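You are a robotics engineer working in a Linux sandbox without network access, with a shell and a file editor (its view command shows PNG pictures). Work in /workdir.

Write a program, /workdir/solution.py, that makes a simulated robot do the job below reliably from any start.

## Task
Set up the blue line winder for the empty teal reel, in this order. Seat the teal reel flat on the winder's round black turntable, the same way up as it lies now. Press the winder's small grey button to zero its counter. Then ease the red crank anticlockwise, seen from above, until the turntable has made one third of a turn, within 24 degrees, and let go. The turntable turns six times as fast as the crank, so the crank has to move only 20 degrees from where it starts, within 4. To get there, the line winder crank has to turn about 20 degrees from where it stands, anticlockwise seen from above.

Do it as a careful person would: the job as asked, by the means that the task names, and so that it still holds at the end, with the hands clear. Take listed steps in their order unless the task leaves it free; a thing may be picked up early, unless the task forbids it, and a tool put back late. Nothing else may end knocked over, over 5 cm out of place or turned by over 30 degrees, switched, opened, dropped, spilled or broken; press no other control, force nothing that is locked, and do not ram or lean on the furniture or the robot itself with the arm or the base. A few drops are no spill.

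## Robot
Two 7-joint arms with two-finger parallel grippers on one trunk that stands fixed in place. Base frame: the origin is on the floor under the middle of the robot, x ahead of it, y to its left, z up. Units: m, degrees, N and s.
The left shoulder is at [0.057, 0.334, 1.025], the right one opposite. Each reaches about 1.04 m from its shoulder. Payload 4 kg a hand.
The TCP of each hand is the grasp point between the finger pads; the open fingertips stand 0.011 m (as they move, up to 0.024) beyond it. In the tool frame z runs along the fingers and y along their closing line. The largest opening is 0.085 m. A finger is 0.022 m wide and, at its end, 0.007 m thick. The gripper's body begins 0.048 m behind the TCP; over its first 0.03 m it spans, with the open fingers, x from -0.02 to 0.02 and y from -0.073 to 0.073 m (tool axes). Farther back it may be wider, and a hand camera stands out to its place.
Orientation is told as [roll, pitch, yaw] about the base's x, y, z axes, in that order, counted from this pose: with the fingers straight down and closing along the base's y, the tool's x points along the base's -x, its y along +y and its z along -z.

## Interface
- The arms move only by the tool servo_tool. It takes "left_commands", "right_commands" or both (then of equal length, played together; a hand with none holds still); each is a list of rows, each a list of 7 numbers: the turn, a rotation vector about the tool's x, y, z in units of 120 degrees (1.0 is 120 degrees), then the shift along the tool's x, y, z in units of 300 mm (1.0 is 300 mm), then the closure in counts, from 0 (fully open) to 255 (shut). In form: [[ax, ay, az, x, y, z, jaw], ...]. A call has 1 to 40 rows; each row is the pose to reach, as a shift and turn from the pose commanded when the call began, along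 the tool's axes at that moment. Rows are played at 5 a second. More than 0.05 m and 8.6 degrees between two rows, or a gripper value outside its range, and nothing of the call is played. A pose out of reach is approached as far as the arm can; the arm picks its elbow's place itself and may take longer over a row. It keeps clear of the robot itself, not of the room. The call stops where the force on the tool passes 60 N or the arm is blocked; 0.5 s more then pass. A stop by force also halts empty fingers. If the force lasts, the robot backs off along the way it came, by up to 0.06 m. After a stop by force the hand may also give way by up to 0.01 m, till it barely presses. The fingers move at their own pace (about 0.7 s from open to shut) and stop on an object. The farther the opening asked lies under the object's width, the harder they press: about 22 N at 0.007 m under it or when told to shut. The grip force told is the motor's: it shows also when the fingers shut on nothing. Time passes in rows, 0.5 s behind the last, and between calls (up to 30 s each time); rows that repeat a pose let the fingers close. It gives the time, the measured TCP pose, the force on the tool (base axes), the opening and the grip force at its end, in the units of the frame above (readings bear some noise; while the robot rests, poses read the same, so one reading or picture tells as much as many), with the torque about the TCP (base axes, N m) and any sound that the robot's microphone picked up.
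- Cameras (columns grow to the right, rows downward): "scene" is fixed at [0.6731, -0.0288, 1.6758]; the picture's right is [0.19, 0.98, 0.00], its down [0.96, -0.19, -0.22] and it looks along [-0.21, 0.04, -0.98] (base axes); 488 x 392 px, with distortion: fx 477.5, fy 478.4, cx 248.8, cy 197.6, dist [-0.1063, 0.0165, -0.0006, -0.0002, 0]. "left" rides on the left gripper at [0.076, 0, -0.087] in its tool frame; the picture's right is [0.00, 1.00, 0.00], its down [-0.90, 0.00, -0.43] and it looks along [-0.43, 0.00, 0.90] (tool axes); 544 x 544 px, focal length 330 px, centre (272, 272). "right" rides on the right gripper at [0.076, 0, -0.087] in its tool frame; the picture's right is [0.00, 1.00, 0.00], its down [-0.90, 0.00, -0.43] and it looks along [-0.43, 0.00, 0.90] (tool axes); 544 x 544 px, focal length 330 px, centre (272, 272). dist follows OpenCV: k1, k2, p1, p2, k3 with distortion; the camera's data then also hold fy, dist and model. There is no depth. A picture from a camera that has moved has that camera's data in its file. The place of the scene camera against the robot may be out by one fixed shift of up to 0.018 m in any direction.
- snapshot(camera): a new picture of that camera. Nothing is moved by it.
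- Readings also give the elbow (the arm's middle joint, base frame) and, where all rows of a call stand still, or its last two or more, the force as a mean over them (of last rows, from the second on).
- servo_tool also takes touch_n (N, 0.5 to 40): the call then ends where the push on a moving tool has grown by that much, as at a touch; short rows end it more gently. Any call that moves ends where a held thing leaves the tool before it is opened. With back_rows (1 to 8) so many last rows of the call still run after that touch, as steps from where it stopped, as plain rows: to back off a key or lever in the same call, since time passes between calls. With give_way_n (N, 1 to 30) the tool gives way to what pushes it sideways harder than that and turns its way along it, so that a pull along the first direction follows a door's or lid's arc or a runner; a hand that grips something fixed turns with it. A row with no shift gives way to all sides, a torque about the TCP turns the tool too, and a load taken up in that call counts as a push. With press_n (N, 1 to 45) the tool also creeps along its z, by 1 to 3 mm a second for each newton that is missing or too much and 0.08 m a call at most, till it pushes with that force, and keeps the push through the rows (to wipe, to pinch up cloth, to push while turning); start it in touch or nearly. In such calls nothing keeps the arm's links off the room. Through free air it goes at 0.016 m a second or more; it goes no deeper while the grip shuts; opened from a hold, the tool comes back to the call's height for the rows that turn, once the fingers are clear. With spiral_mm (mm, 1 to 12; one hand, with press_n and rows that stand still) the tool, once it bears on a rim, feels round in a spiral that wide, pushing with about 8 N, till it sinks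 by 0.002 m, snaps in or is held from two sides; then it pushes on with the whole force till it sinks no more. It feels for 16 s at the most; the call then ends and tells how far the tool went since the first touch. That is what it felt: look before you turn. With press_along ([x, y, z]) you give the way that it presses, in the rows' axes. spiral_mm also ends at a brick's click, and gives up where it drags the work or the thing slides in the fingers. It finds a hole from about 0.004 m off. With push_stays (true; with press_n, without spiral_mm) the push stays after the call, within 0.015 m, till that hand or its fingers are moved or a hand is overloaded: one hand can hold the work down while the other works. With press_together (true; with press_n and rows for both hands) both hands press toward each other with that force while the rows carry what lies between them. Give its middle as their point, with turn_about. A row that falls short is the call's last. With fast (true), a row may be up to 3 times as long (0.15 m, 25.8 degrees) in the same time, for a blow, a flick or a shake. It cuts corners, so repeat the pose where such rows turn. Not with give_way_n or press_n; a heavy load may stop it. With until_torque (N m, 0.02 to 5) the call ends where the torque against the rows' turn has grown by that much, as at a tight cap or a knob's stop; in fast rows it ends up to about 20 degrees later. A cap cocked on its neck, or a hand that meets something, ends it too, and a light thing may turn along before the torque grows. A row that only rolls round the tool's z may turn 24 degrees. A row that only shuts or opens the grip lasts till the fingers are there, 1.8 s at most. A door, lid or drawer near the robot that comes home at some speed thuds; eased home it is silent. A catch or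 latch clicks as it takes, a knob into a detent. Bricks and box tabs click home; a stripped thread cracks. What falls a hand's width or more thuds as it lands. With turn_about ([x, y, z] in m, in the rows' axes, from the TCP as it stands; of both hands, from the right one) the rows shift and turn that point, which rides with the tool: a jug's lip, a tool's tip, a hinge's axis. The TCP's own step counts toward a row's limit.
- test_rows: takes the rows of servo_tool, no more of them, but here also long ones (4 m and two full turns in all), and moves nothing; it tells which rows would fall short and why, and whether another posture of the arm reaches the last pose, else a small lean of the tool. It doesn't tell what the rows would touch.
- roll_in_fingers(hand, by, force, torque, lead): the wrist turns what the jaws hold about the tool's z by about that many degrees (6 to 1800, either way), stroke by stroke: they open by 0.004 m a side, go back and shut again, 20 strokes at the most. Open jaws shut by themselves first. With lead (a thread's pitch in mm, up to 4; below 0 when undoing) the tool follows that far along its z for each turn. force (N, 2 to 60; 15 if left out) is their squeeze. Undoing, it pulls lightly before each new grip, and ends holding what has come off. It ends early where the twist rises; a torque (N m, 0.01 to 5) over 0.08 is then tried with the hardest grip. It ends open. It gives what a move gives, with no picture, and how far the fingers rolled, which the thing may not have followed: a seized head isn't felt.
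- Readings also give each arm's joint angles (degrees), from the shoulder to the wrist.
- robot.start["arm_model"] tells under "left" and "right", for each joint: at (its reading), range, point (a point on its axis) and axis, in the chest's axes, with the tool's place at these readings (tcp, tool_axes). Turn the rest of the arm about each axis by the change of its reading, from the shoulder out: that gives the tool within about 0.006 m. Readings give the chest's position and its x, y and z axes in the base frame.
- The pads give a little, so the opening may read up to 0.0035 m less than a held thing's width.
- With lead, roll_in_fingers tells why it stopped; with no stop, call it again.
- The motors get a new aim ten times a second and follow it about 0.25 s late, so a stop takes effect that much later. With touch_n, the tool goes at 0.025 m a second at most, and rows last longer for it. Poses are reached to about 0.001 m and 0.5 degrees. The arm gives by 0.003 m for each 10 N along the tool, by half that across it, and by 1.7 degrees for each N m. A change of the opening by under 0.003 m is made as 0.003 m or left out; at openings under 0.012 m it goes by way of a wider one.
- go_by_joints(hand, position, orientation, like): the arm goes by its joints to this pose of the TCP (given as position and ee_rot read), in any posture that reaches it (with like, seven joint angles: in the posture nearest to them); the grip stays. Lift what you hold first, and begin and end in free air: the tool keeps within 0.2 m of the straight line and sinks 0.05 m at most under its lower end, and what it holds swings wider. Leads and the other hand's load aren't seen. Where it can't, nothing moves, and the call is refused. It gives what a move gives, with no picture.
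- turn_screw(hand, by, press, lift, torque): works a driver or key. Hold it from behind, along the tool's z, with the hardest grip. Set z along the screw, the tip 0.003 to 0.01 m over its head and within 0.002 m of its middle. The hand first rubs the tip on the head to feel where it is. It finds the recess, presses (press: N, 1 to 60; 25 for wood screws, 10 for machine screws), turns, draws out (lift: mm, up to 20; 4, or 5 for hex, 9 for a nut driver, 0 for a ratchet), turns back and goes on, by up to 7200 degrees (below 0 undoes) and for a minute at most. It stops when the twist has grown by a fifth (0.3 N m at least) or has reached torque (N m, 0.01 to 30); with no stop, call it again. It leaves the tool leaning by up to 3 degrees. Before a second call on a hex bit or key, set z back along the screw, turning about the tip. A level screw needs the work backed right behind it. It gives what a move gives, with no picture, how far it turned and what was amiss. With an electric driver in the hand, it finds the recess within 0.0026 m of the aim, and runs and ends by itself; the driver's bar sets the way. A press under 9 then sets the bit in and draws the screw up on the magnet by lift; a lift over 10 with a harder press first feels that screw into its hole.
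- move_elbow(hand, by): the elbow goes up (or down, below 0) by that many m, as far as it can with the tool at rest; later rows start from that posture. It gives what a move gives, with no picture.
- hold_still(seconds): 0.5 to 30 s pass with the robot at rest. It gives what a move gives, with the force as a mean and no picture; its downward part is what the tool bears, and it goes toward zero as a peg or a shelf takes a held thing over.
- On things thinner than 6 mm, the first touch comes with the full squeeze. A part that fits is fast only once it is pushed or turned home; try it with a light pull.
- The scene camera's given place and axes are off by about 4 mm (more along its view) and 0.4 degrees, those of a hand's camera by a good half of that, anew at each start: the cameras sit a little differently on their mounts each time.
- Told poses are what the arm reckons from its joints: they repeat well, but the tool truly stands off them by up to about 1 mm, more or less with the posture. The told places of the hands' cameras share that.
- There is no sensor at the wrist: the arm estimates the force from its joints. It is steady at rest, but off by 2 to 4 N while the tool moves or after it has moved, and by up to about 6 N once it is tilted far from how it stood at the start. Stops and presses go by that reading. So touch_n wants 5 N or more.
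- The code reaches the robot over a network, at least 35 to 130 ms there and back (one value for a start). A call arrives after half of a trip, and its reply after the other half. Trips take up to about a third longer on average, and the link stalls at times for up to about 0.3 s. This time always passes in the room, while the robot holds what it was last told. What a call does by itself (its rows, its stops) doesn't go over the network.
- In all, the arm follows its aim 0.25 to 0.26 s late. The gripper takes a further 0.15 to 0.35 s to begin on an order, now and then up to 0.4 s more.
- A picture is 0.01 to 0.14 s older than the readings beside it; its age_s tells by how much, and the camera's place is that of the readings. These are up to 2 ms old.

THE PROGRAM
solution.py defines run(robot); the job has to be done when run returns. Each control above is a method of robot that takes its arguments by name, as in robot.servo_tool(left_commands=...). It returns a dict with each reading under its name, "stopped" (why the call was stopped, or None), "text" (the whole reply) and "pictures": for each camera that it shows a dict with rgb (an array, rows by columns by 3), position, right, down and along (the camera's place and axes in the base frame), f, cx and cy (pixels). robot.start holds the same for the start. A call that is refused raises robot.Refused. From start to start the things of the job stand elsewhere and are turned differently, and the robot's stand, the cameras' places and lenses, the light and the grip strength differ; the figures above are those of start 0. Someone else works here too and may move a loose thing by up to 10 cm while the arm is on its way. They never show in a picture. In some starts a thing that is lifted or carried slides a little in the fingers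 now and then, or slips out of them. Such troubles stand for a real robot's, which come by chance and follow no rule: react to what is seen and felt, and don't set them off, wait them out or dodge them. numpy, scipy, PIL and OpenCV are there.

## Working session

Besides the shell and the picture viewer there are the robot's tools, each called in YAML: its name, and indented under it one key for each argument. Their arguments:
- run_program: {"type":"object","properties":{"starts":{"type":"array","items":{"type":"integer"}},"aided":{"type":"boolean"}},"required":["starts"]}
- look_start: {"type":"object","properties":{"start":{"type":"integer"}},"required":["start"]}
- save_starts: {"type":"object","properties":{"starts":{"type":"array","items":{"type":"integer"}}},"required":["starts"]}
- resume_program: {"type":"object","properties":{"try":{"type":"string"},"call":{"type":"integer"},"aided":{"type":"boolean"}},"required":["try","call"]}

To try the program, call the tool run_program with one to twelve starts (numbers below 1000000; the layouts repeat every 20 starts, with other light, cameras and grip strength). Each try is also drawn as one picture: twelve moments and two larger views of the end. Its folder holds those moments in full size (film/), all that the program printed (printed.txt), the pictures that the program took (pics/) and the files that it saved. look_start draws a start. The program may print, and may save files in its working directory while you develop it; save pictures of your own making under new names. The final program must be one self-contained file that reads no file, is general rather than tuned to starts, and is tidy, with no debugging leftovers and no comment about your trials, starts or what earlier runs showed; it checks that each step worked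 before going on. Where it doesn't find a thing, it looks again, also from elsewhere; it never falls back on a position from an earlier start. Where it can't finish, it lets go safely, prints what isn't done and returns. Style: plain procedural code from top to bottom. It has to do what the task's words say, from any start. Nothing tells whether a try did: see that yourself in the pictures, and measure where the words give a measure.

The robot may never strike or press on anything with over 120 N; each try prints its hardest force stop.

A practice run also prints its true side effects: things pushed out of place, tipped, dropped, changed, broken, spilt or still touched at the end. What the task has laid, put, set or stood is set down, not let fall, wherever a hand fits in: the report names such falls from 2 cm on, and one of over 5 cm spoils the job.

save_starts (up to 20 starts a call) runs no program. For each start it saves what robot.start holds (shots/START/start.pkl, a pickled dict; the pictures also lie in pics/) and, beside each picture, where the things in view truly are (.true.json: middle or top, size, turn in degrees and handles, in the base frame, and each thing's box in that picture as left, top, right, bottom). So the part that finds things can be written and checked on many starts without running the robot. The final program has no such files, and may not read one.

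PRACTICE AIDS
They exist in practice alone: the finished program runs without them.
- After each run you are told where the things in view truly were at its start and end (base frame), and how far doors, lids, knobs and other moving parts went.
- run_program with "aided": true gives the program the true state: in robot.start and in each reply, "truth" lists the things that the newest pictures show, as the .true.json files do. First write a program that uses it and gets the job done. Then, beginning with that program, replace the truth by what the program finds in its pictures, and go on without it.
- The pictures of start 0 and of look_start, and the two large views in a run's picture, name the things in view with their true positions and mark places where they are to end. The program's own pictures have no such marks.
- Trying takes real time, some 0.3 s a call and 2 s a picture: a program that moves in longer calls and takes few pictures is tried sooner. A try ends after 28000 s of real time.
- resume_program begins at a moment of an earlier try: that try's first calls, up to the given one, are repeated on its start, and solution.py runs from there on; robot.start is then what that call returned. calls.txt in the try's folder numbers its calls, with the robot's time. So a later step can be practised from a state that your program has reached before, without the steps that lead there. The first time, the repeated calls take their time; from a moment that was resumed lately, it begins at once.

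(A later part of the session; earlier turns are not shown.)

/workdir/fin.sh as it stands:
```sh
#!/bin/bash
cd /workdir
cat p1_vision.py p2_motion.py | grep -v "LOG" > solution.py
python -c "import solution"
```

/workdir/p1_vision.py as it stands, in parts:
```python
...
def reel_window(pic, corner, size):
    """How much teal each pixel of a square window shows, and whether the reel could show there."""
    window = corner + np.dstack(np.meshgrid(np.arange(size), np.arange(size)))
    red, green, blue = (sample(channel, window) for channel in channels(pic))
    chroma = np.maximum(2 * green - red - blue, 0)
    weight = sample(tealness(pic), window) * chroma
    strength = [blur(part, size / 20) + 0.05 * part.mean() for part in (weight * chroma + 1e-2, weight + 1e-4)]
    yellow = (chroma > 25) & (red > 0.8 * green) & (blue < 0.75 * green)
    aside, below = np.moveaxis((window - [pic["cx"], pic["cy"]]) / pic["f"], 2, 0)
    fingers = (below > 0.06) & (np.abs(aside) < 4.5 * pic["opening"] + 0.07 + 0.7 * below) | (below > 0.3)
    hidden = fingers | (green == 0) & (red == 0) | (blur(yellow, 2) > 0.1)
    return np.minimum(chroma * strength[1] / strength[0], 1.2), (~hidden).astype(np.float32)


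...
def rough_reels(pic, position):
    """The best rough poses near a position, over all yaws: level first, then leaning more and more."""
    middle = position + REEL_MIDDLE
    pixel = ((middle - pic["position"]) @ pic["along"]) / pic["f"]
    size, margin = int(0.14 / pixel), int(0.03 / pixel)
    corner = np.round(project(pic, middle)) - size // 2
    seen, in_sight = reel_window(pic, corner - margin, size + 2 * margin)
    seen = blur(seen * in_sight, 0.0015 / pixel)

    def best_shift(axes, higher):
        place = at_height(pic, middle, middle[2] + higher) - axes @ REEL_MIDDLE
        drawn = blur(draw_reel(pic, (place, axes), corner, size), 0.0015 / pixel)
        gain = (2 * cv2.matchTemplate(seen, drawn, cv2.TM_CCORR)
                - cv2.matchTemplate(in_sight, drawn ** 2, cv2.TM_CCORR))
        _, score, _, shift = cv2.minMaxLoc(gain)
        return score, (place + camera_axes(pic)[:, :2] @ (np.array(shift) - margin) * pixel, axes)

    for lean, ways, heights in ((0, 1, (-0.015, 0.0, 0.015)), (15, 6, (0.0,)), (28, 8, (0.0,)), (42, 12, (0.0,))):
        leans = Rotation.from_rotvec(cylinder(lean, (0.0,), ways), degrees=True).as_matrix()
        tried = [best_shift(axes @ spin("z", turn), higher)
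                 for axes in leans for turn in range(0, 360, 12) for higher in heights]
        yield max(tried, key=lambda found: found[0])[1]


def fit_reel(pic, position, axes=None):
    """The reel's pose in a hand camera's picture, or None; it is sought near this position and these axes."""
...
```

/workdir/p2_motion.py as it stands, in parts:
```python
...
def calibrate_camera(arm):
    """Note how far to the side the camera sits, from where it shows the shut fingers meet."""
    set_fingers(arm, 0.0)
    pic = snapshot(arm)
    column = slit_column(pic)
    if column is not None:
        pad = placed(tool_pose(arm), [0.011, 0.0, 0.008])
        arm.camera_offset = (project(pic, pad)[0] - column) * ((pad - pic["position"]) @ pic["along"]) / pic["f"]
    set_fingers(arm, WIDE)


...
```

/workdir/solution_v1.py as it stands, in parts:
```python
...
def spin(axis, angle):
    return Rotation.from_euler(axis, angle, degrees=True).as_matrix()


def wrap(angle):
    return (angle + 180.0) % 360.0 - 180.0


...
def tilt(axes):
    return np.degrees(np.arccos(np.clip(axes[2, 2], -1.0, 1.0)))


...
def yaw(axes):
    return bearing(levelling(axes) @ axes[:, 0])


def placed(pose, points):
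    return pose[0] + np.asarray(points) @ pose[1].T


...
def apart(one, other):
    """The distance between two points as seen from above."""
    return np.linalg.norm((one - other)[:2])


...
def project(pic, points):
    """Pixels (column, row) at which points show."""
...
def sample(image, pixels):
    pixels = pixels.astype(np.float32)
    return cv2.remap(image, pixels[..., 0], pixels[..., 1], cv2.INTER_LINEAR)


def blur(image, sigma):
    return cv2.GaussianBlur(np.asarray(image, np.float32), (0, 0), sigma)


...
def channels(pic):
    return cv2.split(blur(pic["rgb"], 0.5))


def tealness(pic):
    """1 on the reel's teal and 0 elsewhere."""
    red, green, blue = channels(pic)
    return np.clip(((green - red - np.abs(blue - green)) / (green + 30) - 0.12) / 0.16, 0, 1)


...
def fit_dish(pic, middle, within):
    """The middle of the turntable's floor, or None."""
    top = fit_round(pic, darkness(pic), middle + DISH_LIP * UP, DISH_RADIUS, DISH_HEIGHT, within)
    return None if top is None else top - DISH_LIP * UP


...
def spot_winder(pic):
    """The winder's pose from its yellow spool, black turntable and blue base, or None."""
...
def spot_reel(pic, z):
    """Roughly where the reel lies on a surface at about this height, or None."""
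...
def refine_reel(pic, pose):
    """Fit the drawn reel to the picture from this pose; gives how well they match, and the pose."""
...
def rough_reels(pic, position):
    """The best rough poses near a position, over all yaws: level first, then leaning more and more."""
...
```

View /workdir/g1.png

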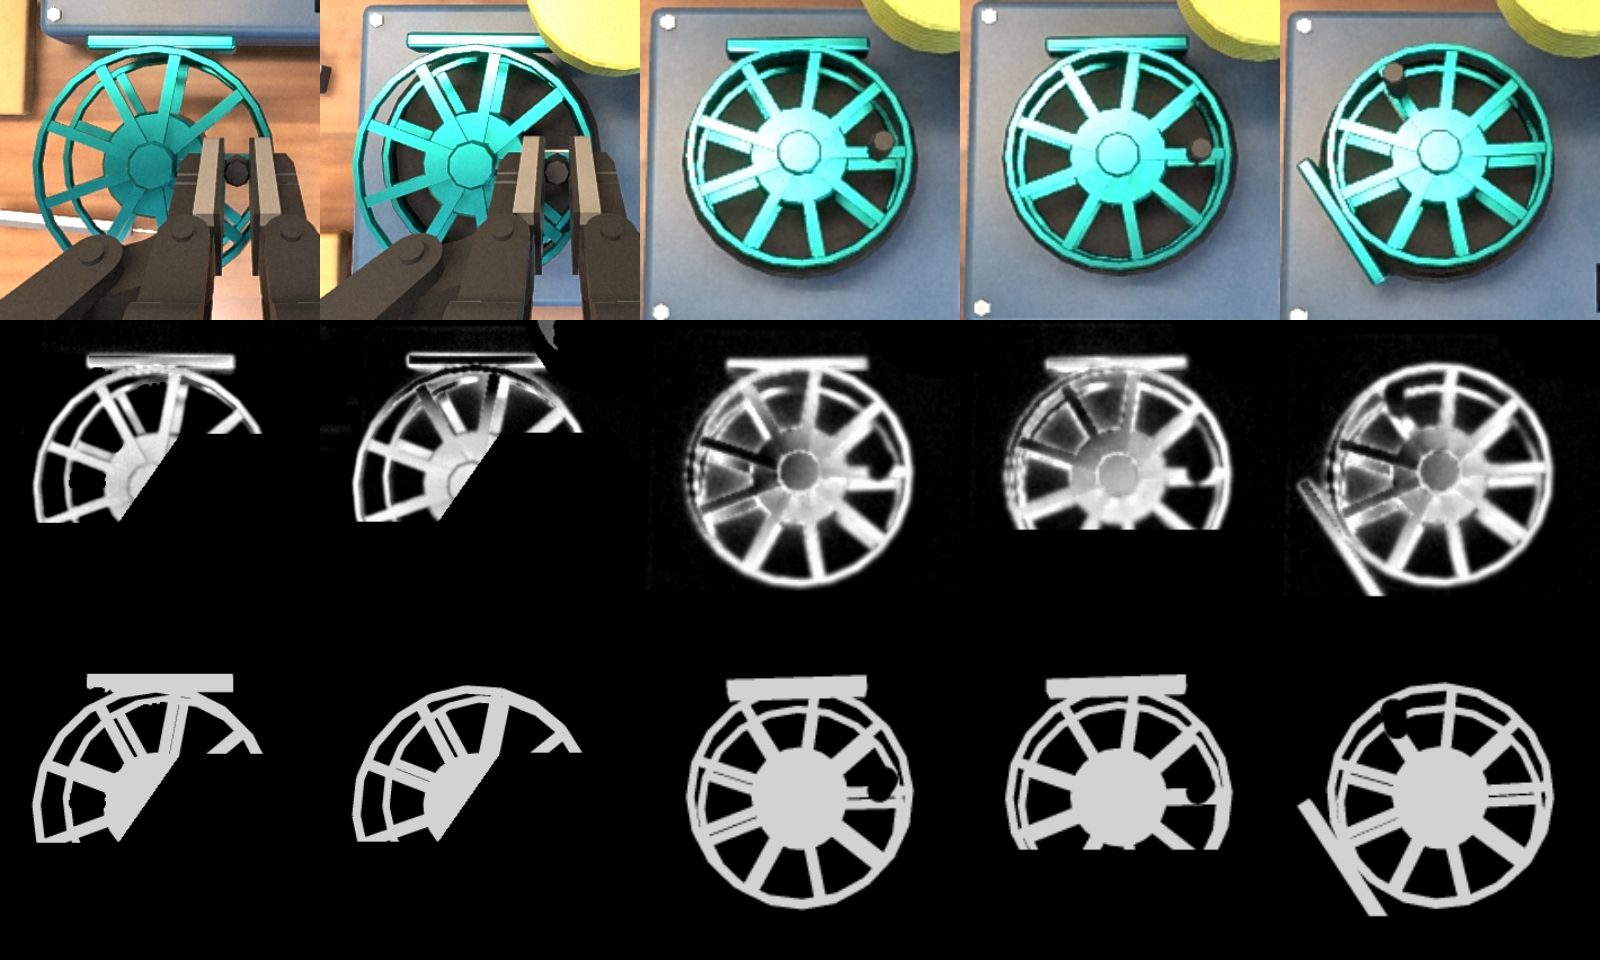

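```bash
cd /workdir && python3 -c "
from PIL import Image
d='runs/018_start7046/pics/'
n=['013_left','016_left','019_left','050_right','060_right','066_right']
im=Image.new('RGB',(544*3,544*2))
for i,k in enumerate(n):
    im.paste(Image.open(d+k+'.png'),((i%3)*544,(i//3)*544))
im.save('m7046b.png')
"; ls runs/012_start14 | head -40; cat runs/012_start14/log.txt | cut -c1-140 | grep -v miss | head -60
```

```text
calls.txt
film
film.png
log.txt
p01.pkl
p02.pkl
p03.pkl
p04.pkl
p05.pkl
p06.pkl
p07.pkl
p08.pkl
p09.pkl
p10.pkl
p11.pkl
p12.pkl
p13.pkl
p14.pkl
p15.pkl
p16.pkl
p17.pkl
p18.pkl
p19.pkl
p20.pkl
p21.pkl
pics
printed.txt
solution.py
#1 t=8.1 ready_arm left [0.5401, 0.3296, 1.12] [-0.2, 29.9, -180.0] F[2.7, 2.0, 0.5] w0.0853 q[-41, 5, -44, 97, 6, 50, -5]
#2 t=10.5 calibrate_camera/set_fingers left [0.54, 0.3294, 1.1201] [-0.2, 29.9, -180.0] F[2.7, 2.0, 0.5] w0.0 q[-41, 5, -44, 97, 6, 50, -5]
#3 PIC p01 left calibrate_camera
        TRUE fly reel [0.678, 0.07, 0.783] -90.0 0
        TRUE line winder crank [0.809, -0.01, 0.854] 0.0
      slit_column 273.0 [0.76]
#4 t=13.1 calibrate_camera/set_fingers left [0.54, 0.3294, 1.1201] [-0.2, 29.9, -180.0] F[2.7, 1.9, 0.6] w0.0848 q[-41, 5, -44, 97, 6, 50, -
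#5 t=21.2 ready_arm right [0.5401, -0.3301, 1.1199] [-0.1, 29.7, -179.9] F[-0.4, 0.4, -0.3] w0.0853 q[-25, 3, -26, 97, 2, 50, -1]
#6 t=23.4 calibrate_camera/set_fingers right [0.5397, -0.33, 1.1197] [0.0, 30.1, -179.8] F[0.6, 2.1, 0.2] w0.0 q[-25, 3, -26, 98, 2, 49, -1]
#7 PIC p02 right calibrate_camera
      slit_column 276.0 [0.63]
#8 t=25.9 calibrate_camera/set_fingers right [0.5397, -0.33, 1.1197] [0.0, 30.1, -179.8] F[0.5, 2.3, 0.4] w0.0853 q[-25, 3, -26, 98, 2, 49, 
#9 PIC p03 scene find_winder/survey/scene_picture
      fit_dish [0.8224 0.114  0.8023] [0.9]
      spot_winder [0.8224 0.114  0.8023] yaw 1.9 tilt 0.0 [0.9]
#10 t=30.1 find_winder left [0.8303, 0.0897, 0.9884] [-0.1, 30.1, -179.9] F[-0.1, 1.8, 2.2] w0.0848 q[13, 58, -31, 35, 43, 65, -34]
#11 PIC p04 left find_winder
        TRUE line winder cradle [0.82, 0.13, 0.794] 0.0
        TRUE fly reel [0.678, -0.06, 0.783] -90.0 0
      fit_dish [0.8203 0.1286 0.794 ] [0.93]
      spot_winder [0.8203 0.1286 0.794 ] yaw 0.4 tilt 0.0 [0.93]
#12 t=32.5 find_winder left [0.7976, 0.1286, 0.8607] [-0.1, 30.0, -179.4] F[3.0, 1.4, 0.0] w0.0848 q[8, 57, -26, 63, 49, 42, -49]
#13 PIC p05 left find_winder
      fit_dish [0.8205 0.1292 0.7944] [1.]
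#14 t=34.1 find_winder/rise left [0.7976, 0.1286, 0.9404] [-0.1, 30.0, -179.4] F[1.9, -0.3, 0.9] w0.0848 q[7, 52, -29, 57, 44, 52, -42]
#15 t=36.1 find_crank left [0.7942, -0.0109, 0.9408] [-0.1, 30.0, -179.4] F[2.0, 0.0, 2.4] w0.0848 q[23, 61, -27, 36, 45, 64, -46]
#16 PIC p06 left find_crank
      fit_crank [ 0.8402 -0.0107  0.8444] [ 0.7907 -0.0103  0.8884] angle -0.39 [0.9 0.9]
      spot_reel [0.683  0.057  0.7604] [0.53]
#17 t=38.9 seat_reel/find_reel left [0.6105, 0.0567, 0.9411] [0.0, 30.0, -179.4] F[0.7, 0.2, 1.0] w0.0848 q[18, 34, -26, 91, 51, 43, -72]
#18 PIC p07 left seat_reel/find_reel
      spot_reel [0.68   0.069  0.7774] [0.52]
      fit_reel [0.675  0.0685 0.7597] yaw -90.0 tilt 0.5 [0.98 0.96]
#19 t=41.3 seat_reel/take_reel left [0.6703, 0.0376, 0.8421] [0.3, 29.7, -179.2] F[1.2, -0.1, -1.9] w0.0256 q[22, 48, -19, 84, 56, 36, -76]
#20 PIC p08 left seat_reel/take_reel
      fit_reel [0.6759 0.0691 0.7601] yaw -89.9 tilt 0.7 [0.96 0.38]
#21 t=44.4 seat_reel/take_reel left [0.6705, 0.038, 0.8247] [0.4, 29.7, -179.1] F[2.3, 1.2, 2.2] w0.0256 q[22, 50, -18, 84, 58, 34, -78] sto
#22 t=46.2 seat_reel/let_go/rise left [0.6702, 0.0381, 0.8844] [0.3, 29.7, -179.1] F[0.2, 0.4, 1.9] w0.0256 q[20, 45, -22, 82, 52, 40, -70]
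#23 t=48.0 seat_reel/find_reel left [0.6022, 0.0682, 0.9411] [0.0, 30.0, -179.6] F[2.7, -0.8, 2.8] w0.0848 q[19, 32, -24, 94, 49, 40, -71]
#24 PIC p09 left seat_reel/find_reel
      spot_reel [0.68   0.069  0.7774] [0.52]
      fit_reel [0.6753 0.0685 0.7601] yaw -90.0 tilt 0.4 [0.97 1.  ]
#25 t=50.6 seat_reel/take_reel left [0.6698, 0.0383, 0.8428] [0.7, 30.1, -179.1] F[1.1, 2.2, 2.0] w0.0264 q[22, 48, -18, 85, 56, 35, -76]
#26 PIC p10 left seat_reel/take_reel
      fit_reel [0.6756 0.0692 0.7598] yaw -89.9 tilt 0.6 [0.96 0.38]
#27 t=55.5 seat_reel/take_reel left [0.6702, 0.038, 0.814] [0.6, 30.0, -179.2] F[2.2, 0.3, -0.9] w0.0264 q[23, 50, -16, 85, 59, 32, -80] sto
#28 t=56.5 seat_reel/take_reel left [0.6703, 0.0382, 0.8158] [0.7, 30.1, -179.1] F[2.0, -0.7, 0.6] w0.0264 q[23, 50, -16, 85, 59, 32, -80]
#29 t=58.5 seat_reel/take_reel/set_fingers left [0.6705, 0.0384, 0.8159] [0.6, 30.1, -179.2] F[2.1, -0.3, 0.6] w0.0088 q[23, 50, -16, 85, 59
#30 PIC p11 left seat_reel/take_reel/held_reel
        TRUE fly reel [0.678, 0.069, 0.783] -90.0 0
      fit_reel [0.6758 0.0683 0.7598] yaw -89.8 tilt 0.4 [0.96 0.48]
#31 t=60.8 seat_reel/put_reel/carry_reel left [0.6705, 0.0385, 0.8639] [0.3, 30.1, -179.4] F[1.6, 0.3, -0.2] w0.0088 q[21, 46, -20, 83, 55, 
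#32 PIC p12 left seat_reel/put_reel/carry_reel/held_reel
        TRUE fly reel [0.678, 0.069, 0.831] -90.0 0
      fit_reel [0.6759 0.0685 0.8075] yaw -89.7 tilt 0.4 [0.96 0.48]
#33 t=63.3 seat_reel/put_reel/carry_reel left [0.69, 0.0981, 0.8645] [-0.3, 30.1, -179.6] F[0.5, 1.0, -0.4] w0.0088 q[14, 45, -20, 86, 54, 3
#34 PIC p13 left seat_reel/put_reel/carry_reel/held_reel
        TRUE fly reel [0.698, 0.129, 0.832] -90.0 0
      fit_reel [0.6956 0.1286 0.8084] yaw -89.7 tilt 0.1 [0.96 0.48]
#35 t=66.8 seat_reel/put_reel/carry_reel left [0.8144, 0.0994, 0.8637] [-0.3, 30.1, -179.6] F[2.1, -0.3, -1.4] w0.0088 q[11, 60, -27, 55, 48
```

View /workdir/m7046b.png

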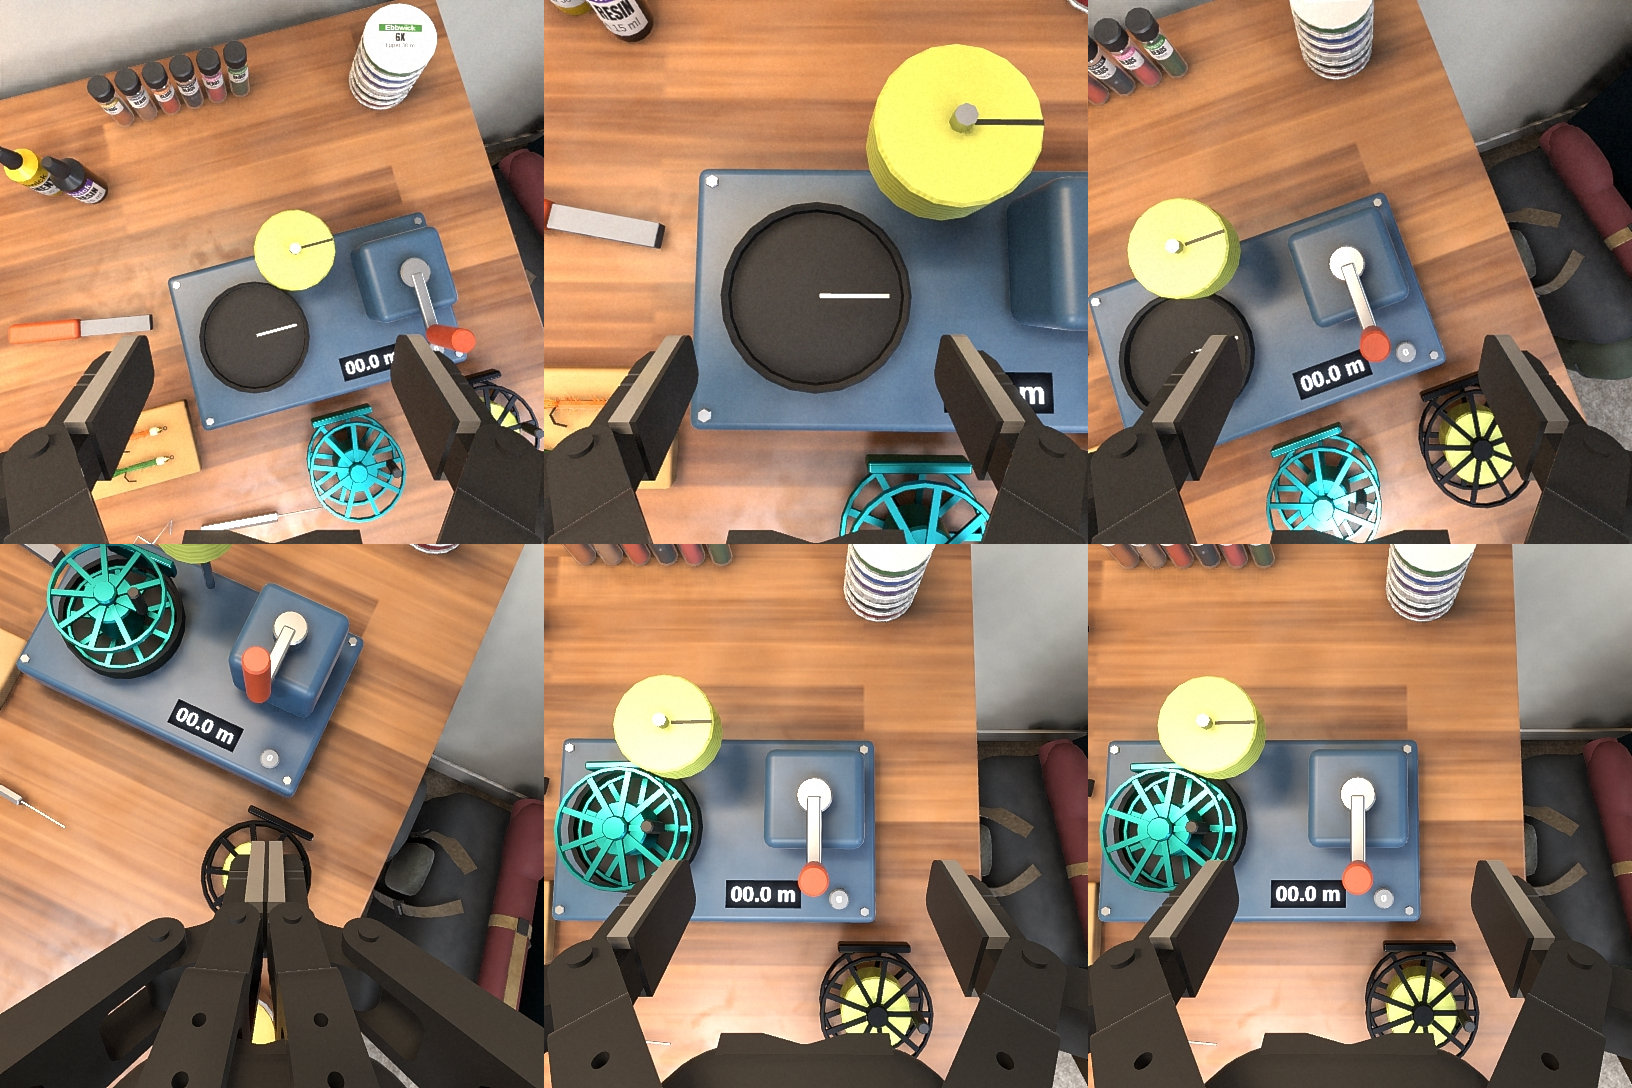

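```bash
cd /workdir && cat > g2.py <<'EOF'
import json, sys, numpy as np, cv2
from PIL import Image
import solution_v1 as S
from solution_v1 import *
def load(p, opening):
    d=json.load(open(p+'.json')); d={k:(np.array(v) if isinstance(v,list) else v) for k,v in d.items()}
    d['rgb']=np.array(Image.open(p+'.png').convert('RGB')); d['opening']=opening
    return d
old=S.reel_window
def make(mode):
    def reel_window(pic, corner, size):
        window = corner + np.dstack(np.meshgrid(np.arange(size), np.arange(size)))
        red, green, blue = (sample(channel, window) for channel in channels(pic))
        chroma = np.maximum(2 * green - red - blue, 0)
        teal = sample(tealness(pic), window)
        weight = teal * chroma
        strength = [blur(part, size / 20) + 0.05 * part.mean() for part in (weight * chroma + 1e-2, weight + 1e-4)]
        yellow = (chroma > 25) & (red > 0.8 * green) & (blue < 0.75 * green)
        aside, below = np.moveaxis((window - [pic["cx"], pic["cy"]]) / pic["f"], 2, 0)
        fingers = (below > 0.06) & (np.abs(aside) < 4.5 * pic["opening"] + 0.07 + 0.7 * below) | (below > 0.3)
        hidden = fingers | (green == 0) & (red == 0) | (blur(yellow, 2) > 0.1)
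        seen = np.minimum(chroma * strength[1] / strength[0], 1.2)
        if mode == 1:
            glare = np.clip((np.minimum(green, blue) - 180) / 60, 0, 1) * np.clip((chroma - 4) / 10, 0, 1)
            seen = np.maximum(seen, glare)
            hidden |= (np.minimum(green, blue) > 235) & (chroma < 14)
        if mode == 2:
            washed = np.minimum(green, blue) > 235
            glare = washed & (chroma > 12)
            seen = np.maximum(seen, glare)
            hidden |= washed & ~glare
        if mode == 3:
            glare = np.clip((np.minimum(green, blue) - 150) / 100, 0, 1) * (green > red - 4) * (green > blue - 6)
            seen = np.maximum(seen, glare)
        if mode == 4:
            glare = np.clip((np.minimum(green, blue) - 180) / 60, 0, 1) * (green > red - 4) * (green > blue - 6)
            seen = np.maximum(seen, glare)
        if mode == 5:
            glare = np.clip((np.minimum(green, blue) - 180) / 60, 0, 1) * (green > red + 4) * (green > blue - 6)
            seen = np.maximum(seen, glare)
            hidden |= (blue > 235) & (glare == 0)
        return seen.astype(np.float32), (~hidden).astype(np.float32)
    return reel_window
if __name__=='__main__':
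  d='runs/018_start7046/pics/'
  cases=[('034_left',0.009,[0.683,0.078,0.813],-90),('037_left',0.009,[0.815,0.08,0.813],-90),('043_left',0.085,[0.815,0.08,0.799],-90),('046_left',0.085,[0.815,0.08,0.799],-90),('081_left',0.085,[0.816,0.078,0.799],33)]
  for gain in (1.0,1.3):
    for mode in range(6):
      S.reel_window=make(mode); out=[]; rows=[]
      for k,op,pos,yw in cases:
        pic=load(d+k,op); pic['rgb']=np.clip(pic['rgb']*gain,0,255).astype(np.uint8)
        m,pose=S.refine_reel(pic,(np.array(pos),S.spin('z',yw)))
        out.append(f"{m:.3f} {np.round((pose[0]-pos)*1000,1)} {S.yaw(pose[1]):.0f}/{S.tilt(pose[1]):.1f}")
        pixel=((pose[0]-pic['position'])@pic['along'])/pic['f']; size=int(0.14/pixel)
        corner=np.round(S.project(pic,S.placed(pose,S.REEL_MIDDLE)))-size//2
        seen,ins=S.reel_window(pic,corner,size)
        a=np.dstack([np.clip(seen*210,0,255).astype(np.uint8)]*3); a[ins==0]=(90,0,0)
        rows.append(cv2.resize(a,(260,260)))
      print(gain,mode,' | '.join(out))
      Image.fromarray(np.hstack(rows)).save(f'g2_{gain}_{mode}.png')
EOF
python3 g2.py; python3 -c "
from PIL import Image
import numpy as np
Image.fromarray(np.vstack([np.array(Image.open(f'g2_{g}_{m}.png'))[:,260:] for g,m in ((1.0,1),(1.0,4),(1.3,1),(1.3,4))])).save('g2.png')"
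```

```text
1.0 0 0.966 [-0.1 -0.2  0.6] -89/0.2 | 0.824 [ 0.1 -0.3  0.2] 149/0.5 | 0.852 [-1.  -0.8  0.4] -88/0.9 | 0.881 [-1.4 -1.   0.9] -88/1.6 | 0.877 [0.3 0.1 0.7] 34/0.2
1.0 1 0.970 [-0.1 -0.3  0.7] -89/0.2 | 0.959 [ 0.5 -0.7  1.2] -90/0.5 | 0.946 [-1.  -0.5  1.2] -88/0.9 | 0.948 [-1.3 -0.6  1.4] -88/1.8 | 0.953 [0.2 0.2 1.2] 34/0.6
1.0 2 0.970 [-0.1 -0.3  0.7] -89/0.2 | 0.958 [ 0.5 -0.7  1.1] -90/0.4 | 0.945 [-1.1 -0.5  1.3] -88/0.9 | 0.947 [-1.3 -0.6  1.2] -88/1.8 | 0.953 [0.2 0.2 1.2] 34/0.4
1.0 3 0.955 [-0.1 -0.3  0.7] -89/0.1 | 0.912 [ 0.6 -0.7  1.2] -90/0.7 | 0.934 [-1.1 -0.5  1.2] -88/1.0 | 0.938 [-1.3 -0.6  1.3] -88/1.7 | 0.947 [0.2 0.2 1.3] 34/0.6
1.0 4 0.963 [-0.1 -0.3  0.7] -89/0.2 | 0.937 [ 0.6 -0.6  1.1] -90/0.5 | 0.942 [-1.1 -0.5  1.2] -88/1.0 | 0.943 [-1.3 -0.6  1.4] -88/1.7 | 0.950 [0.2 0.2 1.3] 34/0.4
1.0 5 0.970 [-0.1 -0.3  0.7] -89/0.2 | 0.960 [ 0.5 -0.6  1.1] -90/0.5 | 0.947 [-1.1 -0.5  1.3] -88/1.0 | 0.948 [-1.4 -0.6  1.5] -88/1.9 | 0.954 [0.2 0.2 1.2] 34/0.5
1.3 0 0.945 [-0.2 -0.2  0.9] -90/0.3 | 0.758 [-1.   0.6 -1.9] 148/1.3 | 0.687 [-0.9 -1.7 -1.7] -87/2.6 | 0.722 [-0.9 -1.9 -3.6] -87/1.9 | 0.700 [ 0.1 -0.6 -0.5] 34/1.1
1.3 1 0.975 [-0.1 -0.3  1. ] -90/0.1 | 0.867 [ 0.5 -0.7  1.1] -90/0.6 | 0.918 [-1.3 -0.5  2.1] -88/1.8 | 0.920 [-1.7 -0.9  1.8] -88/3.3 | 0.930 [0.1 0.2 1.4] 34/1.0
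1.3 2 0.975 [-0.1 -0.3  1. ] -90/0.0 | 0.902 [ 0.5 -0.7  1.3] -90/0.5 | 0.920 [-1.3 -0.6  1.7] -88/1.6 | 0.921 [-1.6 -1.   1.5] -88/3.3 | 0.930 [0.1 0.2 1.3] 34/0.9
1.3 3 0.919 [-0.1 -0.2  0.9] -90/0.1 | 0.676 [ 0.8 -0.8  1.4] -90/1.2 | 0.848 [-1.2 -0.5  1.9] -88/1.4 | 0.866 [-1.5 -0.6  1.9] -88/2.0 | 0.879 [0.1 0.3 1.5] 34/1.0
1.3 4 0.917 [-0.1 -0.2  0.9] -90/0.1 | 0.678 [ 0.8 -0.9  1.7] -90/1.2 | 0.855 [-1.2 -0.5  1.7] -88/1.5 | 0.875 [-1.5 -0.6  1.9] -88/2.1 | 0.895 [0.1 0.2 1.4] 34/0.9
1.3 5 0.972 [-0.1 -0.2  1. ] -90/0.1 | 0.913 [ 0.5 -0.7  1.2] -90/0.5 | 0.914 [-1.3 -0.5  2. ] -88/1.4 | 0.922 [-1.6 -0.7  1.8] -88/2.7 | 0.930 [0.1 0.2 1.3] 34/1.0
```

View /workdir/g2.png

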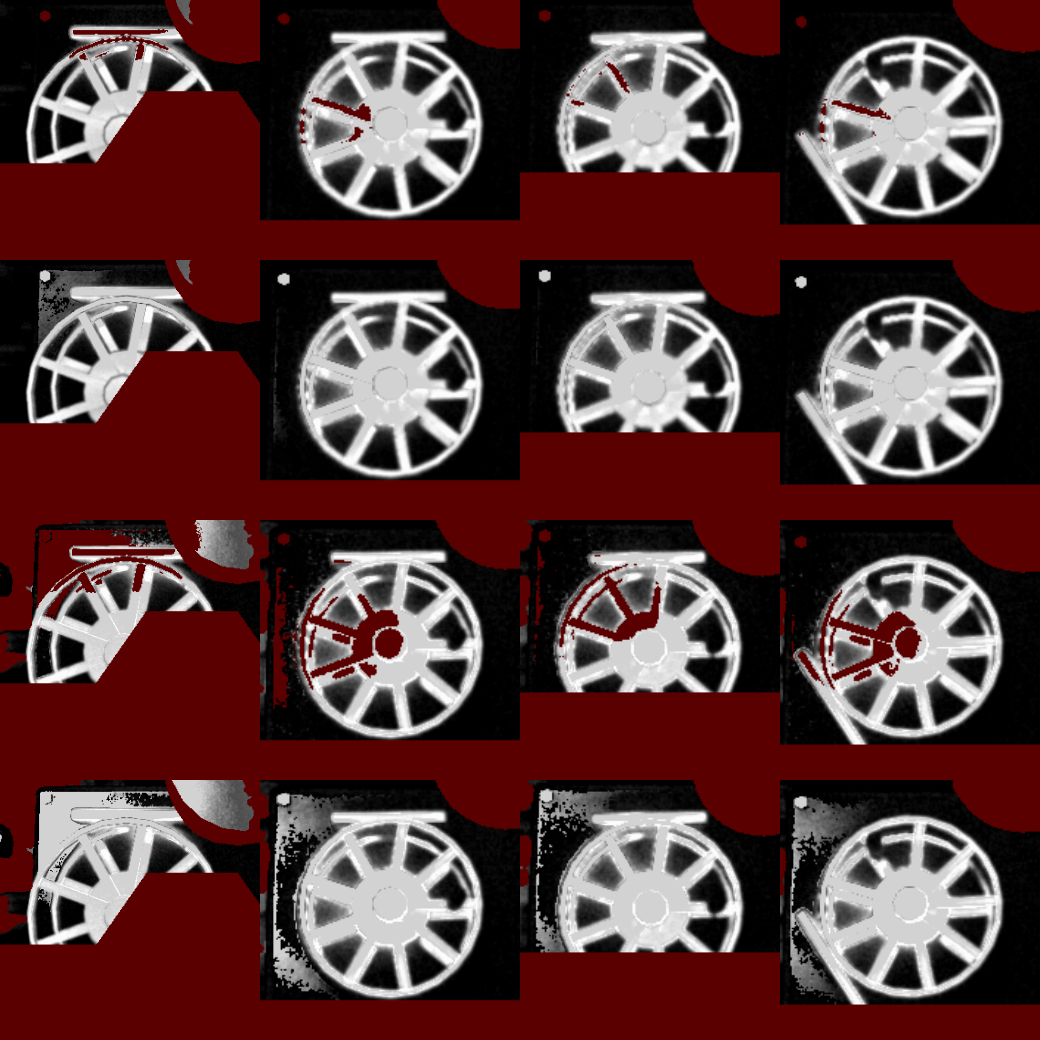

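```bash
cd /workdir && cat > g3.py <<'EOF'
import glob, pickle, re, sys, numpy as np
import solution_v1 as S
from g2 import make
from multiprocessing import Pool
import cv2
cv2.setNumThreads(1)
def one(run):
    lines=open(run+'/log.txt').read().split('\n'); res=[]; cur=None; dish=None
    for l in lines:
        m=re.match(r'#\d+ PIC (p\d+) (\w+) (.*)',l)
        if m: cur=m.groups()
        m=re.match(r'\s+fit_dish \[(.*?)\]',l)
        if m: dish=np.array(m.group(1).split(),float)
        m=re.match(r'\s+fit_reel \[(.*?)\] yaw (\S+) tilt (\S+)',l)
        if m and float(m.group(3))<5:
            pos=np.array(m.group(1).split(),float); yw=float(m.group(2))
            P=pickle.load(open(f'{run}/{cur[0]}.pkl','rb')); pic=P['pic']; pic['opening']=P['r'][cur[1]+'_width']
            tr=[t for t in P['truth'] or [] if t['name']=='fly reel' and np.linalg.norm(np.array(t['centre'][:2])-pos[:2])<0.02]
            out=[]
            for mode in (0,2):
                S.reel_window=make(mode)
                out.append(S.refine_reel(pic,(pos,S.spin('z',yw))))
            res.append((run,cur[0],cur[2],dish,tr[0] if tr else None,out))
    return res
if __name__=='__main__':
    runs=sorted(glob.glob('runs/011_*')+glob.glob('runs/012_*')+glob.glob('runs/016_*'))
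    with Pool(2) as p: R=sum(p.map(one,runs),[])
    pickle.dump(R,open('g3.pkl','wb'))
    d=np.array([[o[0][0],o[1][0],np.linalg.norm((o[0][1][0]-o[1][1][0])[:2])*1000,(o[1][1][0]-o[0][1][0])[2]*1000,S.wrap(S.yaw(o[0][1][1])-S.yaw(o[1][1][1])),S.tilt(o[1][1][1])-S.tilt(o[0][1][1])] for *_,o in R])
    print(len(d)); np.set_printoptions(precision=3,suppress=True)
    print('old match,new match,dxy,dz,dyaw,dtilt'); print(np.percentile(d,[0,5,50,95,100],axis=0))
    print('seated checks (xy mm, dz mm, tilt)')
    for kind in ('find_reel','held_reel'):
        v=np.array([[S.apart(o[1][1][0],dish)*1000,(o[1][1][0][2]-dish[2])*1000,S.tilt(o[1][1][1])] for run,p,who,dish,t,o in R if t and who.endswith(kind) and t['centre'][2]<0.8176 and t['centre'][2]>0.816 and S.apart(o[1][1][0],dish)<0.01])
        print(kind,len(v)); print(np.percentile(v,[0,5,50,95,100],axis=0))
    for run,p,who,dish,t,o in R:
        if t and 0.8176<t['centre'][2]<0.826 and S.apart(o[1][1][0],dish)<0.02: print(run,p,who,t['centre'],t.get('tilt'),round(S.apart(o[1][1][0],dish)*1000,1),round((o[1][1][0][2]-dish[2])*1000,1),round(S.tilt(o[1][1][1]),1))
EOF
time python3 g3.py
```

```text
267
old match,new match,dxy,dz,dyaw,dtilt
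[[ 0.915  0.943  0.    -0.187 -0.149 -0.279]
 [ 0.945  0.951  0.    -0.083 -0.032 -0.065]
 [ 0.961  0.963  0.013  0.     0.     0.   ]
 [ 0.974  0.974  0.059  0.111  0.041  0.066]
 [ 0.98   0.98   0.114  0.417  0.096  0.144]]
seated checks (xy mm, dz mm, tilt)
find_reel 46
[[0.095 0.251 0.074]
 [0.13  0.35  0.173]
 [0.846 0.933 0.46 ]
 [2.87  1.619 0.894]
 [3.311 2.027 1.097]]
held_reel 8
[[0.16  0.159 0.242]
 [0.194 0.167 0.28 ]
 [0.484 0.586 0.432]
 [1.877 0.921 0.527]
 [2.525 0.921 0.529]]
runs/011_start12 p11 seat_reel/put_reel/held_reel [0.774, 0.08, 0.818] 0 0.8 0.4 0.5
runs/011_start13 p11 seat_reel/put_reel/held_reel [0.773, 0.13, 0.818] 0 0.4 0.4 0.4
runs/011_start3 p11 seat_reel/put_reel/held_reel [0.773, 0.13, 0.818] 0 0.4 0.3 0.7
runs/011_start7 p11 seat_reel/put_reel/held_reel [0.773, 0.08, 0.818] 0 0.2 0.5 0.2
runs/012_start14 p15 seat_reel/put_reel/held_reel [0.823, 0.129, 0.818] 0 1.2 0.8 0.3
runs/012_start17 p13 seat_reel/put_reel/held_reel [0.823, 0.13, 0.818] 0 1.1 0.3 0.2
runs/012_start19 p13 seat_reel/put_reel/held_reel [0.723, 0.13, 0.818] 0 0.7 0.5 0.6
runs/012_start21 p13 seat_reel/put_reel/held_reel [0.823, 0.08, 0.818] 0 1.7 0.4 0.6
runs/012_start22 p13 seat_reel/put_reel/held_reel [0.774, 0.08, 0.818] 0 0.9 0.6 0.5
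runs/012_start23 p13 seat_reel/put_reel/held_reel [0.773, 0.13, 0.818] 0 0.5 0.1 0.4
runs/016_start30 p30 seat_reel/put_reel/put_reel/held_reel [0.723, 0.13, 0.818] 0 1.1 0.3 0.2
runs/016_start31 p39 seat_reel/put_reel/put_reel/held_reel [0.824, 0.079, 0.818] 0 0.9 0.9 0.6
runs/016_start33 p32 seat_reel/find_reel [0.773, 0.131, 0.822] 6 4.2 5.6 4.8
runs/016_start33 p38 seat_reel/put_reel/put_reel/held_reel [0.773, 0.132, 0.818] 0 4.0 0.0 0.5
runs/016_start34 p28 seat_reel/put_reel/put_reel/held_reel [0.823, 0.13, 0.818] 0 0.7 0.1 0.1
runs/016_start36 p28 seat_reel/put_reel/put_reel/held_reel [0.766, 0.129, 0.818] 0 2.0 -0.2 0.2
real	0m58.104s
user	1m51.888s
sys	0m3.027s
```

```bash
cd /workdir && cat > g4.py <<'EOF'
import glob, json, os, numpy as np, cv2
import solution_v1 as S
from g2 import make, load
from multiprocessing import Pool
cv2.setNumThreads(1)
def one(run):
    files=sorted(f[:-4] for f in glob.glob(run+'/pics/*_left.png'))[2:]
    pic=load(files[0],0.085); w=S.spot_winder(pic)
    dish=S.fit_dish(load(files[1],0.085),w[0],0.008)
    out=[]
    for f in files[2:]:
        pic=load(f,0.085)
        if abs(pic['position'][2]-dish[2]-S.LOOK_HEIGHT)<0.012 and abs(pic['position'][1]-dish[1])<0.02 and -0.075<pic['position'][0]-dish[0]<-0.03:
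            for mode in (0,2):
                S.reel_window=make(mode)
                spot=S.spot_reel(pic,dish[2]-S.BASE_HEIGHT/2)
                start=next(S.rough_reels(pic,spot)); m,r=S.refine_reel(pic,start)
                out.append(f"{os.path.basename(f)[:3]} m{mode} {m:.2f} xy{S.apart(r[0],dish)*1000:.1f} z{(r[0][2]-dish[2])*1000:.1f} t{S.tilt(r[1]):.1f}")
    return run[9:]+' '+' | '.join(out)
if __name__=='__main__':
    with Pool(2) as p: print('\n'.join(p.map(one,sorted(glob.glob('runs/01[78]_*')))))
EOF
python3 g4.py
```

```text
start1040 044 m0 0.95 xy0.8 z0.9 t0.4 | 044 m2 0.95 xy0.8 z0.7 t0.3 | 074 m0 0.96 xy0.7 z1.1 t0.5 | 074 m2 0.96 xy0.7 z1.0 t0.4
start2041 044 m0 0.96 xy0.7 z0.7 t0.2 | 044 m2 0.96 xy0.7 z0.7 t0.2 | 073 m0 0.97 xy0.4 z0.7 t0.5 | 073 m2 0.97 xy0.4 z0.7 t0.5
start3042 044 m0 0.96 xy0.3 z0.8 t0.3 | 044 m2 0.96 xy0.3 z0.8 t0.3 | 074 m0 0.97 xy0.2 z0.8 t0.4 | 074 m2 0.97 xy0.2 z0.8 t0.4
start4043 045 m0 0.95 xy0.6 z0.5 t0.4 | 045 m2 0.95 xy0.6 z0.5 t0.4 | 075 m0 0.96 xy0.2 z0.5 t0.2 | 075 m2 0.96 xy0.2 z0.5 t0.2
start5044 044 m0 0.95 xy0.7 z0.8 t0.3 | 044 m2 0.95 xy0.7 z0.9 t0.3 | 074 m0 0.96 xy0.6 z1.1 t0.5 | 074 m2 0.96 xy0.6 z1.1 t0.5
start6045 044 m0 0.94 xy0.6 z1.1 t0.5 | 044 m2 0.94 xy0.6 z0.9 t0.5 | 074 m0 0.94 xy0.4 z0.8 t0.6 | 074 m2 0.96 xy0.4 z0.7 t0.5
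start10049 044 m0 0.95 xy0.9 z1.0 t0.3 | 044 m2 0.95 xy0.9 z1.0 t0.3 | 073 m0 0.96 xy0.9 z1.5 t0.3 | 073 m2 0.96 xy1.0 z1.5 t0.3
start11050 047 m0 0.96 xy0.2 z1.1 t0.4 | 047 m2 0.96 xy0.2 z1.0 t0.5 | 076 m0 0.97 xy0.9 z1.1 t0.5 | 076 m2 0.97 xy0.9 z1.0 t0.5
start12051 044 m0 0.96 xy0.3 z0.7 t0.5 | 044 m2 0.96 xy0.3 z0.7 t0.5 | 073 m0 0.97 xy0.2 z0.9 t0.2 | 073 m2 0.97 xy0.2 z0.7 t0.2
start13052 047 m0 0.94 xy0.3 z0.9 t0.7 | 047 m2 0.94 xy0.3 z0.9 t0.7 | 076 m0 0.95 xy1.5 z1.1 t0.3 | 076 m2 0.95 xy1.5 z1.1 t0.3
start14053 044 m0 0.96 xy1.2 z0.5 t0.7 | 044 m2 0.96 xy1.2 z0.6 t0.8 | 073 m0 0.97 xy0.7 z0.5 t0.1 | 073 m2 0.97 xy0.7 z0.7 t0.1
start7046 043 m0 0.85 xy2.2 z-0.2 t1.0 | 043 m2 0.94 xy2.2 z0.5 t0.9 | 081 m0 0.88 xy1.3 z0.1 t0.3 | 081 m2 0.95 xy1.2 z0.6 t0.5
start8047 046 m0 0.96 xy1.4 z0.5 t0.6 | 046 m2 0.96 xy1.5 z0.6 t0.6 | 075 m0 0.97 xy0.3 z0.6 t0.4 | 075 m2 0.97 xy0.3 z0.7 t0.4
start9048 045 m0 0.96 xy0.8 z0.3 t0.4 | 045 m2 0.96 xy0.8 z0.3 t0.4 | 075 m0 0.97 xy0.4 z0.2 t0.5 | 075 m2 0.97 xy0.5 z0.2 t0.6
```

```bash
cd /workdir && python3 - <<'EOF'
s=open('p1_vision.py').read()
old='''    """How much teal each pixel of a square window shows, and whether the reel could show there."""
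'''
new='''    """How much teal each pixel of a square window shows, and whether the reel could show there.

    Glare washes the reel out: pale cyan counts as teal, and plain white tells nothing.
    """
'''
assert s.count(old)==1; s=s.replace(old,new)
old='''    hidden = fingers | (green == 0) & (red == 0) | (blur(yellow, 2) > 0.1)
    return np.minimum(chroma * strength[1] / strength[0], 1.2), (~hidden).astype(np.float32)
'''
new='''    glare = np.minimum(green, blue) > 235
    hidden = fingers | (green == 0) & (red == 0) | (blur(yellow, 2) > 0.1) | glare & (chroma < 12)
    return np.clip(chroma * strength[1] / strength[0], glare, 1.2), (~hidden).astype(np.float32)
'''
assert s.count(old)==1; s=s.replace(old,new)
old='''    for lean, ways, heights in ((0, 1, (-0.015, 0.0, 0.015)), (15, 6, (0.0,)), (28, 8, (0.0,)), (42, 12, (0.0,))):
'''
new='''    for lean, ways in ((0, 1), (15, 6), (28, 8), (42, 12)):
        heights = (0.0,) if lean else (-0.015, 0.0, 0.015)
'''
assert s.count(old)==1; s=s.replace(old,new)
open('p1_vision.py','w').write(s)
s=open('p2_motion.py').read()
old='''        arm.camera_offset = (project(pic, pad)[0] - column) * ((pad - pic["position"]) @ pic["along"]) / pic["f"]
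'''
new='''        pixel = ((pad - pic["position"]) @ pic["along"]) / pic["f"]
        arm.camera_offset = (project(pic, pad)[0] - column) * pixel
'''
assert s.count(old)==1; s=s.replace(old,new)
open('p2_motion.py','w').write(s)
EOF
./fin.sh; diff solution_v1.py solution.py; awk 'length>112' solution.py
cat > g5.py <<'EOF'
import numpy as np, time
import solution as S
from g2 import load
d='runs/018_start7046/pics/'
for k,op,pos,yw in [('034_left',0.009,[0.683,0.078,0.813],-90),('037_left',0.009,[0.815,0.08,0.813],-90),('043_left',0.085,[0.815,0.08,0.781],None),('046_left',0.085,[0.815,0.08,0.781],None),('081_left',0.085,[0.816,0.078,0.781],None)]:
  for gain in (1,1.3):
    pic=load(d+k,op); pic['rgb']=np.clip(pic['rgb']*gain,0,255).astype(np.uint8); t=time.time()
    if yw is None: pos=S.spot_reel(pic,0.781)
    r=S.fit_reel(pic,np.array(pos),None if yw is None else S.spin('z',yw))
    print(k,gain,None if r is None else (r[0].round(4),round(S.yaw(r[1]),1),round(S.tilt(r[1]),1)),round(time.time()-t,1))
print(S.reel_window(pic,np.array([100.,100.]),200)[0].dtype)
EOF
python3 g5.py
```

```text
359c359,362
<     """How much teal each pixel of a square window shows, and whether the reel could show there."""
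---
>     """How much teal each pixel of a square window shows, and whether the reel could show there.
> 
>     Glare washes the reel out: pale cyan counts as teal, and plain white tells nothing.
>     """
368,369c371,373
<     hidden = fingers | (green == 0) & (red == 0) | (blur(yellow, 2) > 0.1)
<     return np.minimum(chroma * strength[1] / strength[0], 1.2), (~hidden).astype(np.float32)
---
>     glare = np.minimum(green, blue) > 235
>     hidden = fingers | (green == 0) & (red == 0) | (blur(yellow, 2) > 0.1) | glare & (chroma < 12)
>     return np.clip(chroma * strength[1] / strength[0], glare, 1.2), (~hidden).astype(np.float32)
427c431,432
<     for lean, ways, heights in ((0, 1, (-0.015, 0.0, 0.015)), (15, 6, (0.0,)), (28, 8, (0.0,)), (42, 12, (0.0,))):
---
>     for lean, ways in ((0, 1), (15, 6), (28, 8), (42, 12)):
>         heights = (0.0,) if lean else (-0.015, 0.0, 0.015)
561c566,567
<         arm.camera_offset = (project(pic, pad)[0] - column) * ((pad - pic["position"]) @ pic["along"]) / pic["f"]
---
>         pixel = ((pad - pic["position"]) @ pic["along"]) / pic["f"]
>         arm.camera_offset = (project(pic, pad)[0] - column) * pixel
034_left 1 (array([0.6829, 0.0777, 0.8137]), np.float64(-89.5), np.float64(0.2)) 0.1
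034_left 1.3 (array([0.6829, 0.0777, 0.814 ]), np.float64(-89.6), np.float64(0.0)) 0.1
037_left 1 (array([0.8155, 0.0793, 0.8141]), np.float64(-90.1), np.float64(0.4)) 0.1
037_left 1.3 (array([0.8155, 0.0793, 0.8143]), np.float64(-90.1), np.float64(0.5)) 9.4
043_left 1 (array([0.814 , 0.0795, 0.8001]), np.float64(-88.3), np.float64(1.0)) 0.5
043_left 1.3 (array([0.8138, 0.0793, 0.8003]), np.float64(-88.2), np.float64(1.6)) 4.2
046_left 1 (array([0.8137, 0.0794, 0.8004]), np.float64(-88.3), np.float64(1.7)) 0.5
046_left 1.3 (array([0.8134, 0.0791, 0.8004]), np.float64(-88.3), np.float64(3.3)) 4.5
081_left 1 (array([0.8162, 0.0782, 0.8002]), np.float64(33.9), np.float64(0.5)) 0.5
081_left 1.3 (array([0.8161, 0.0782, 0.8003]), np.float64(33.8), np.float64(0.9)) 4.1
float32
```

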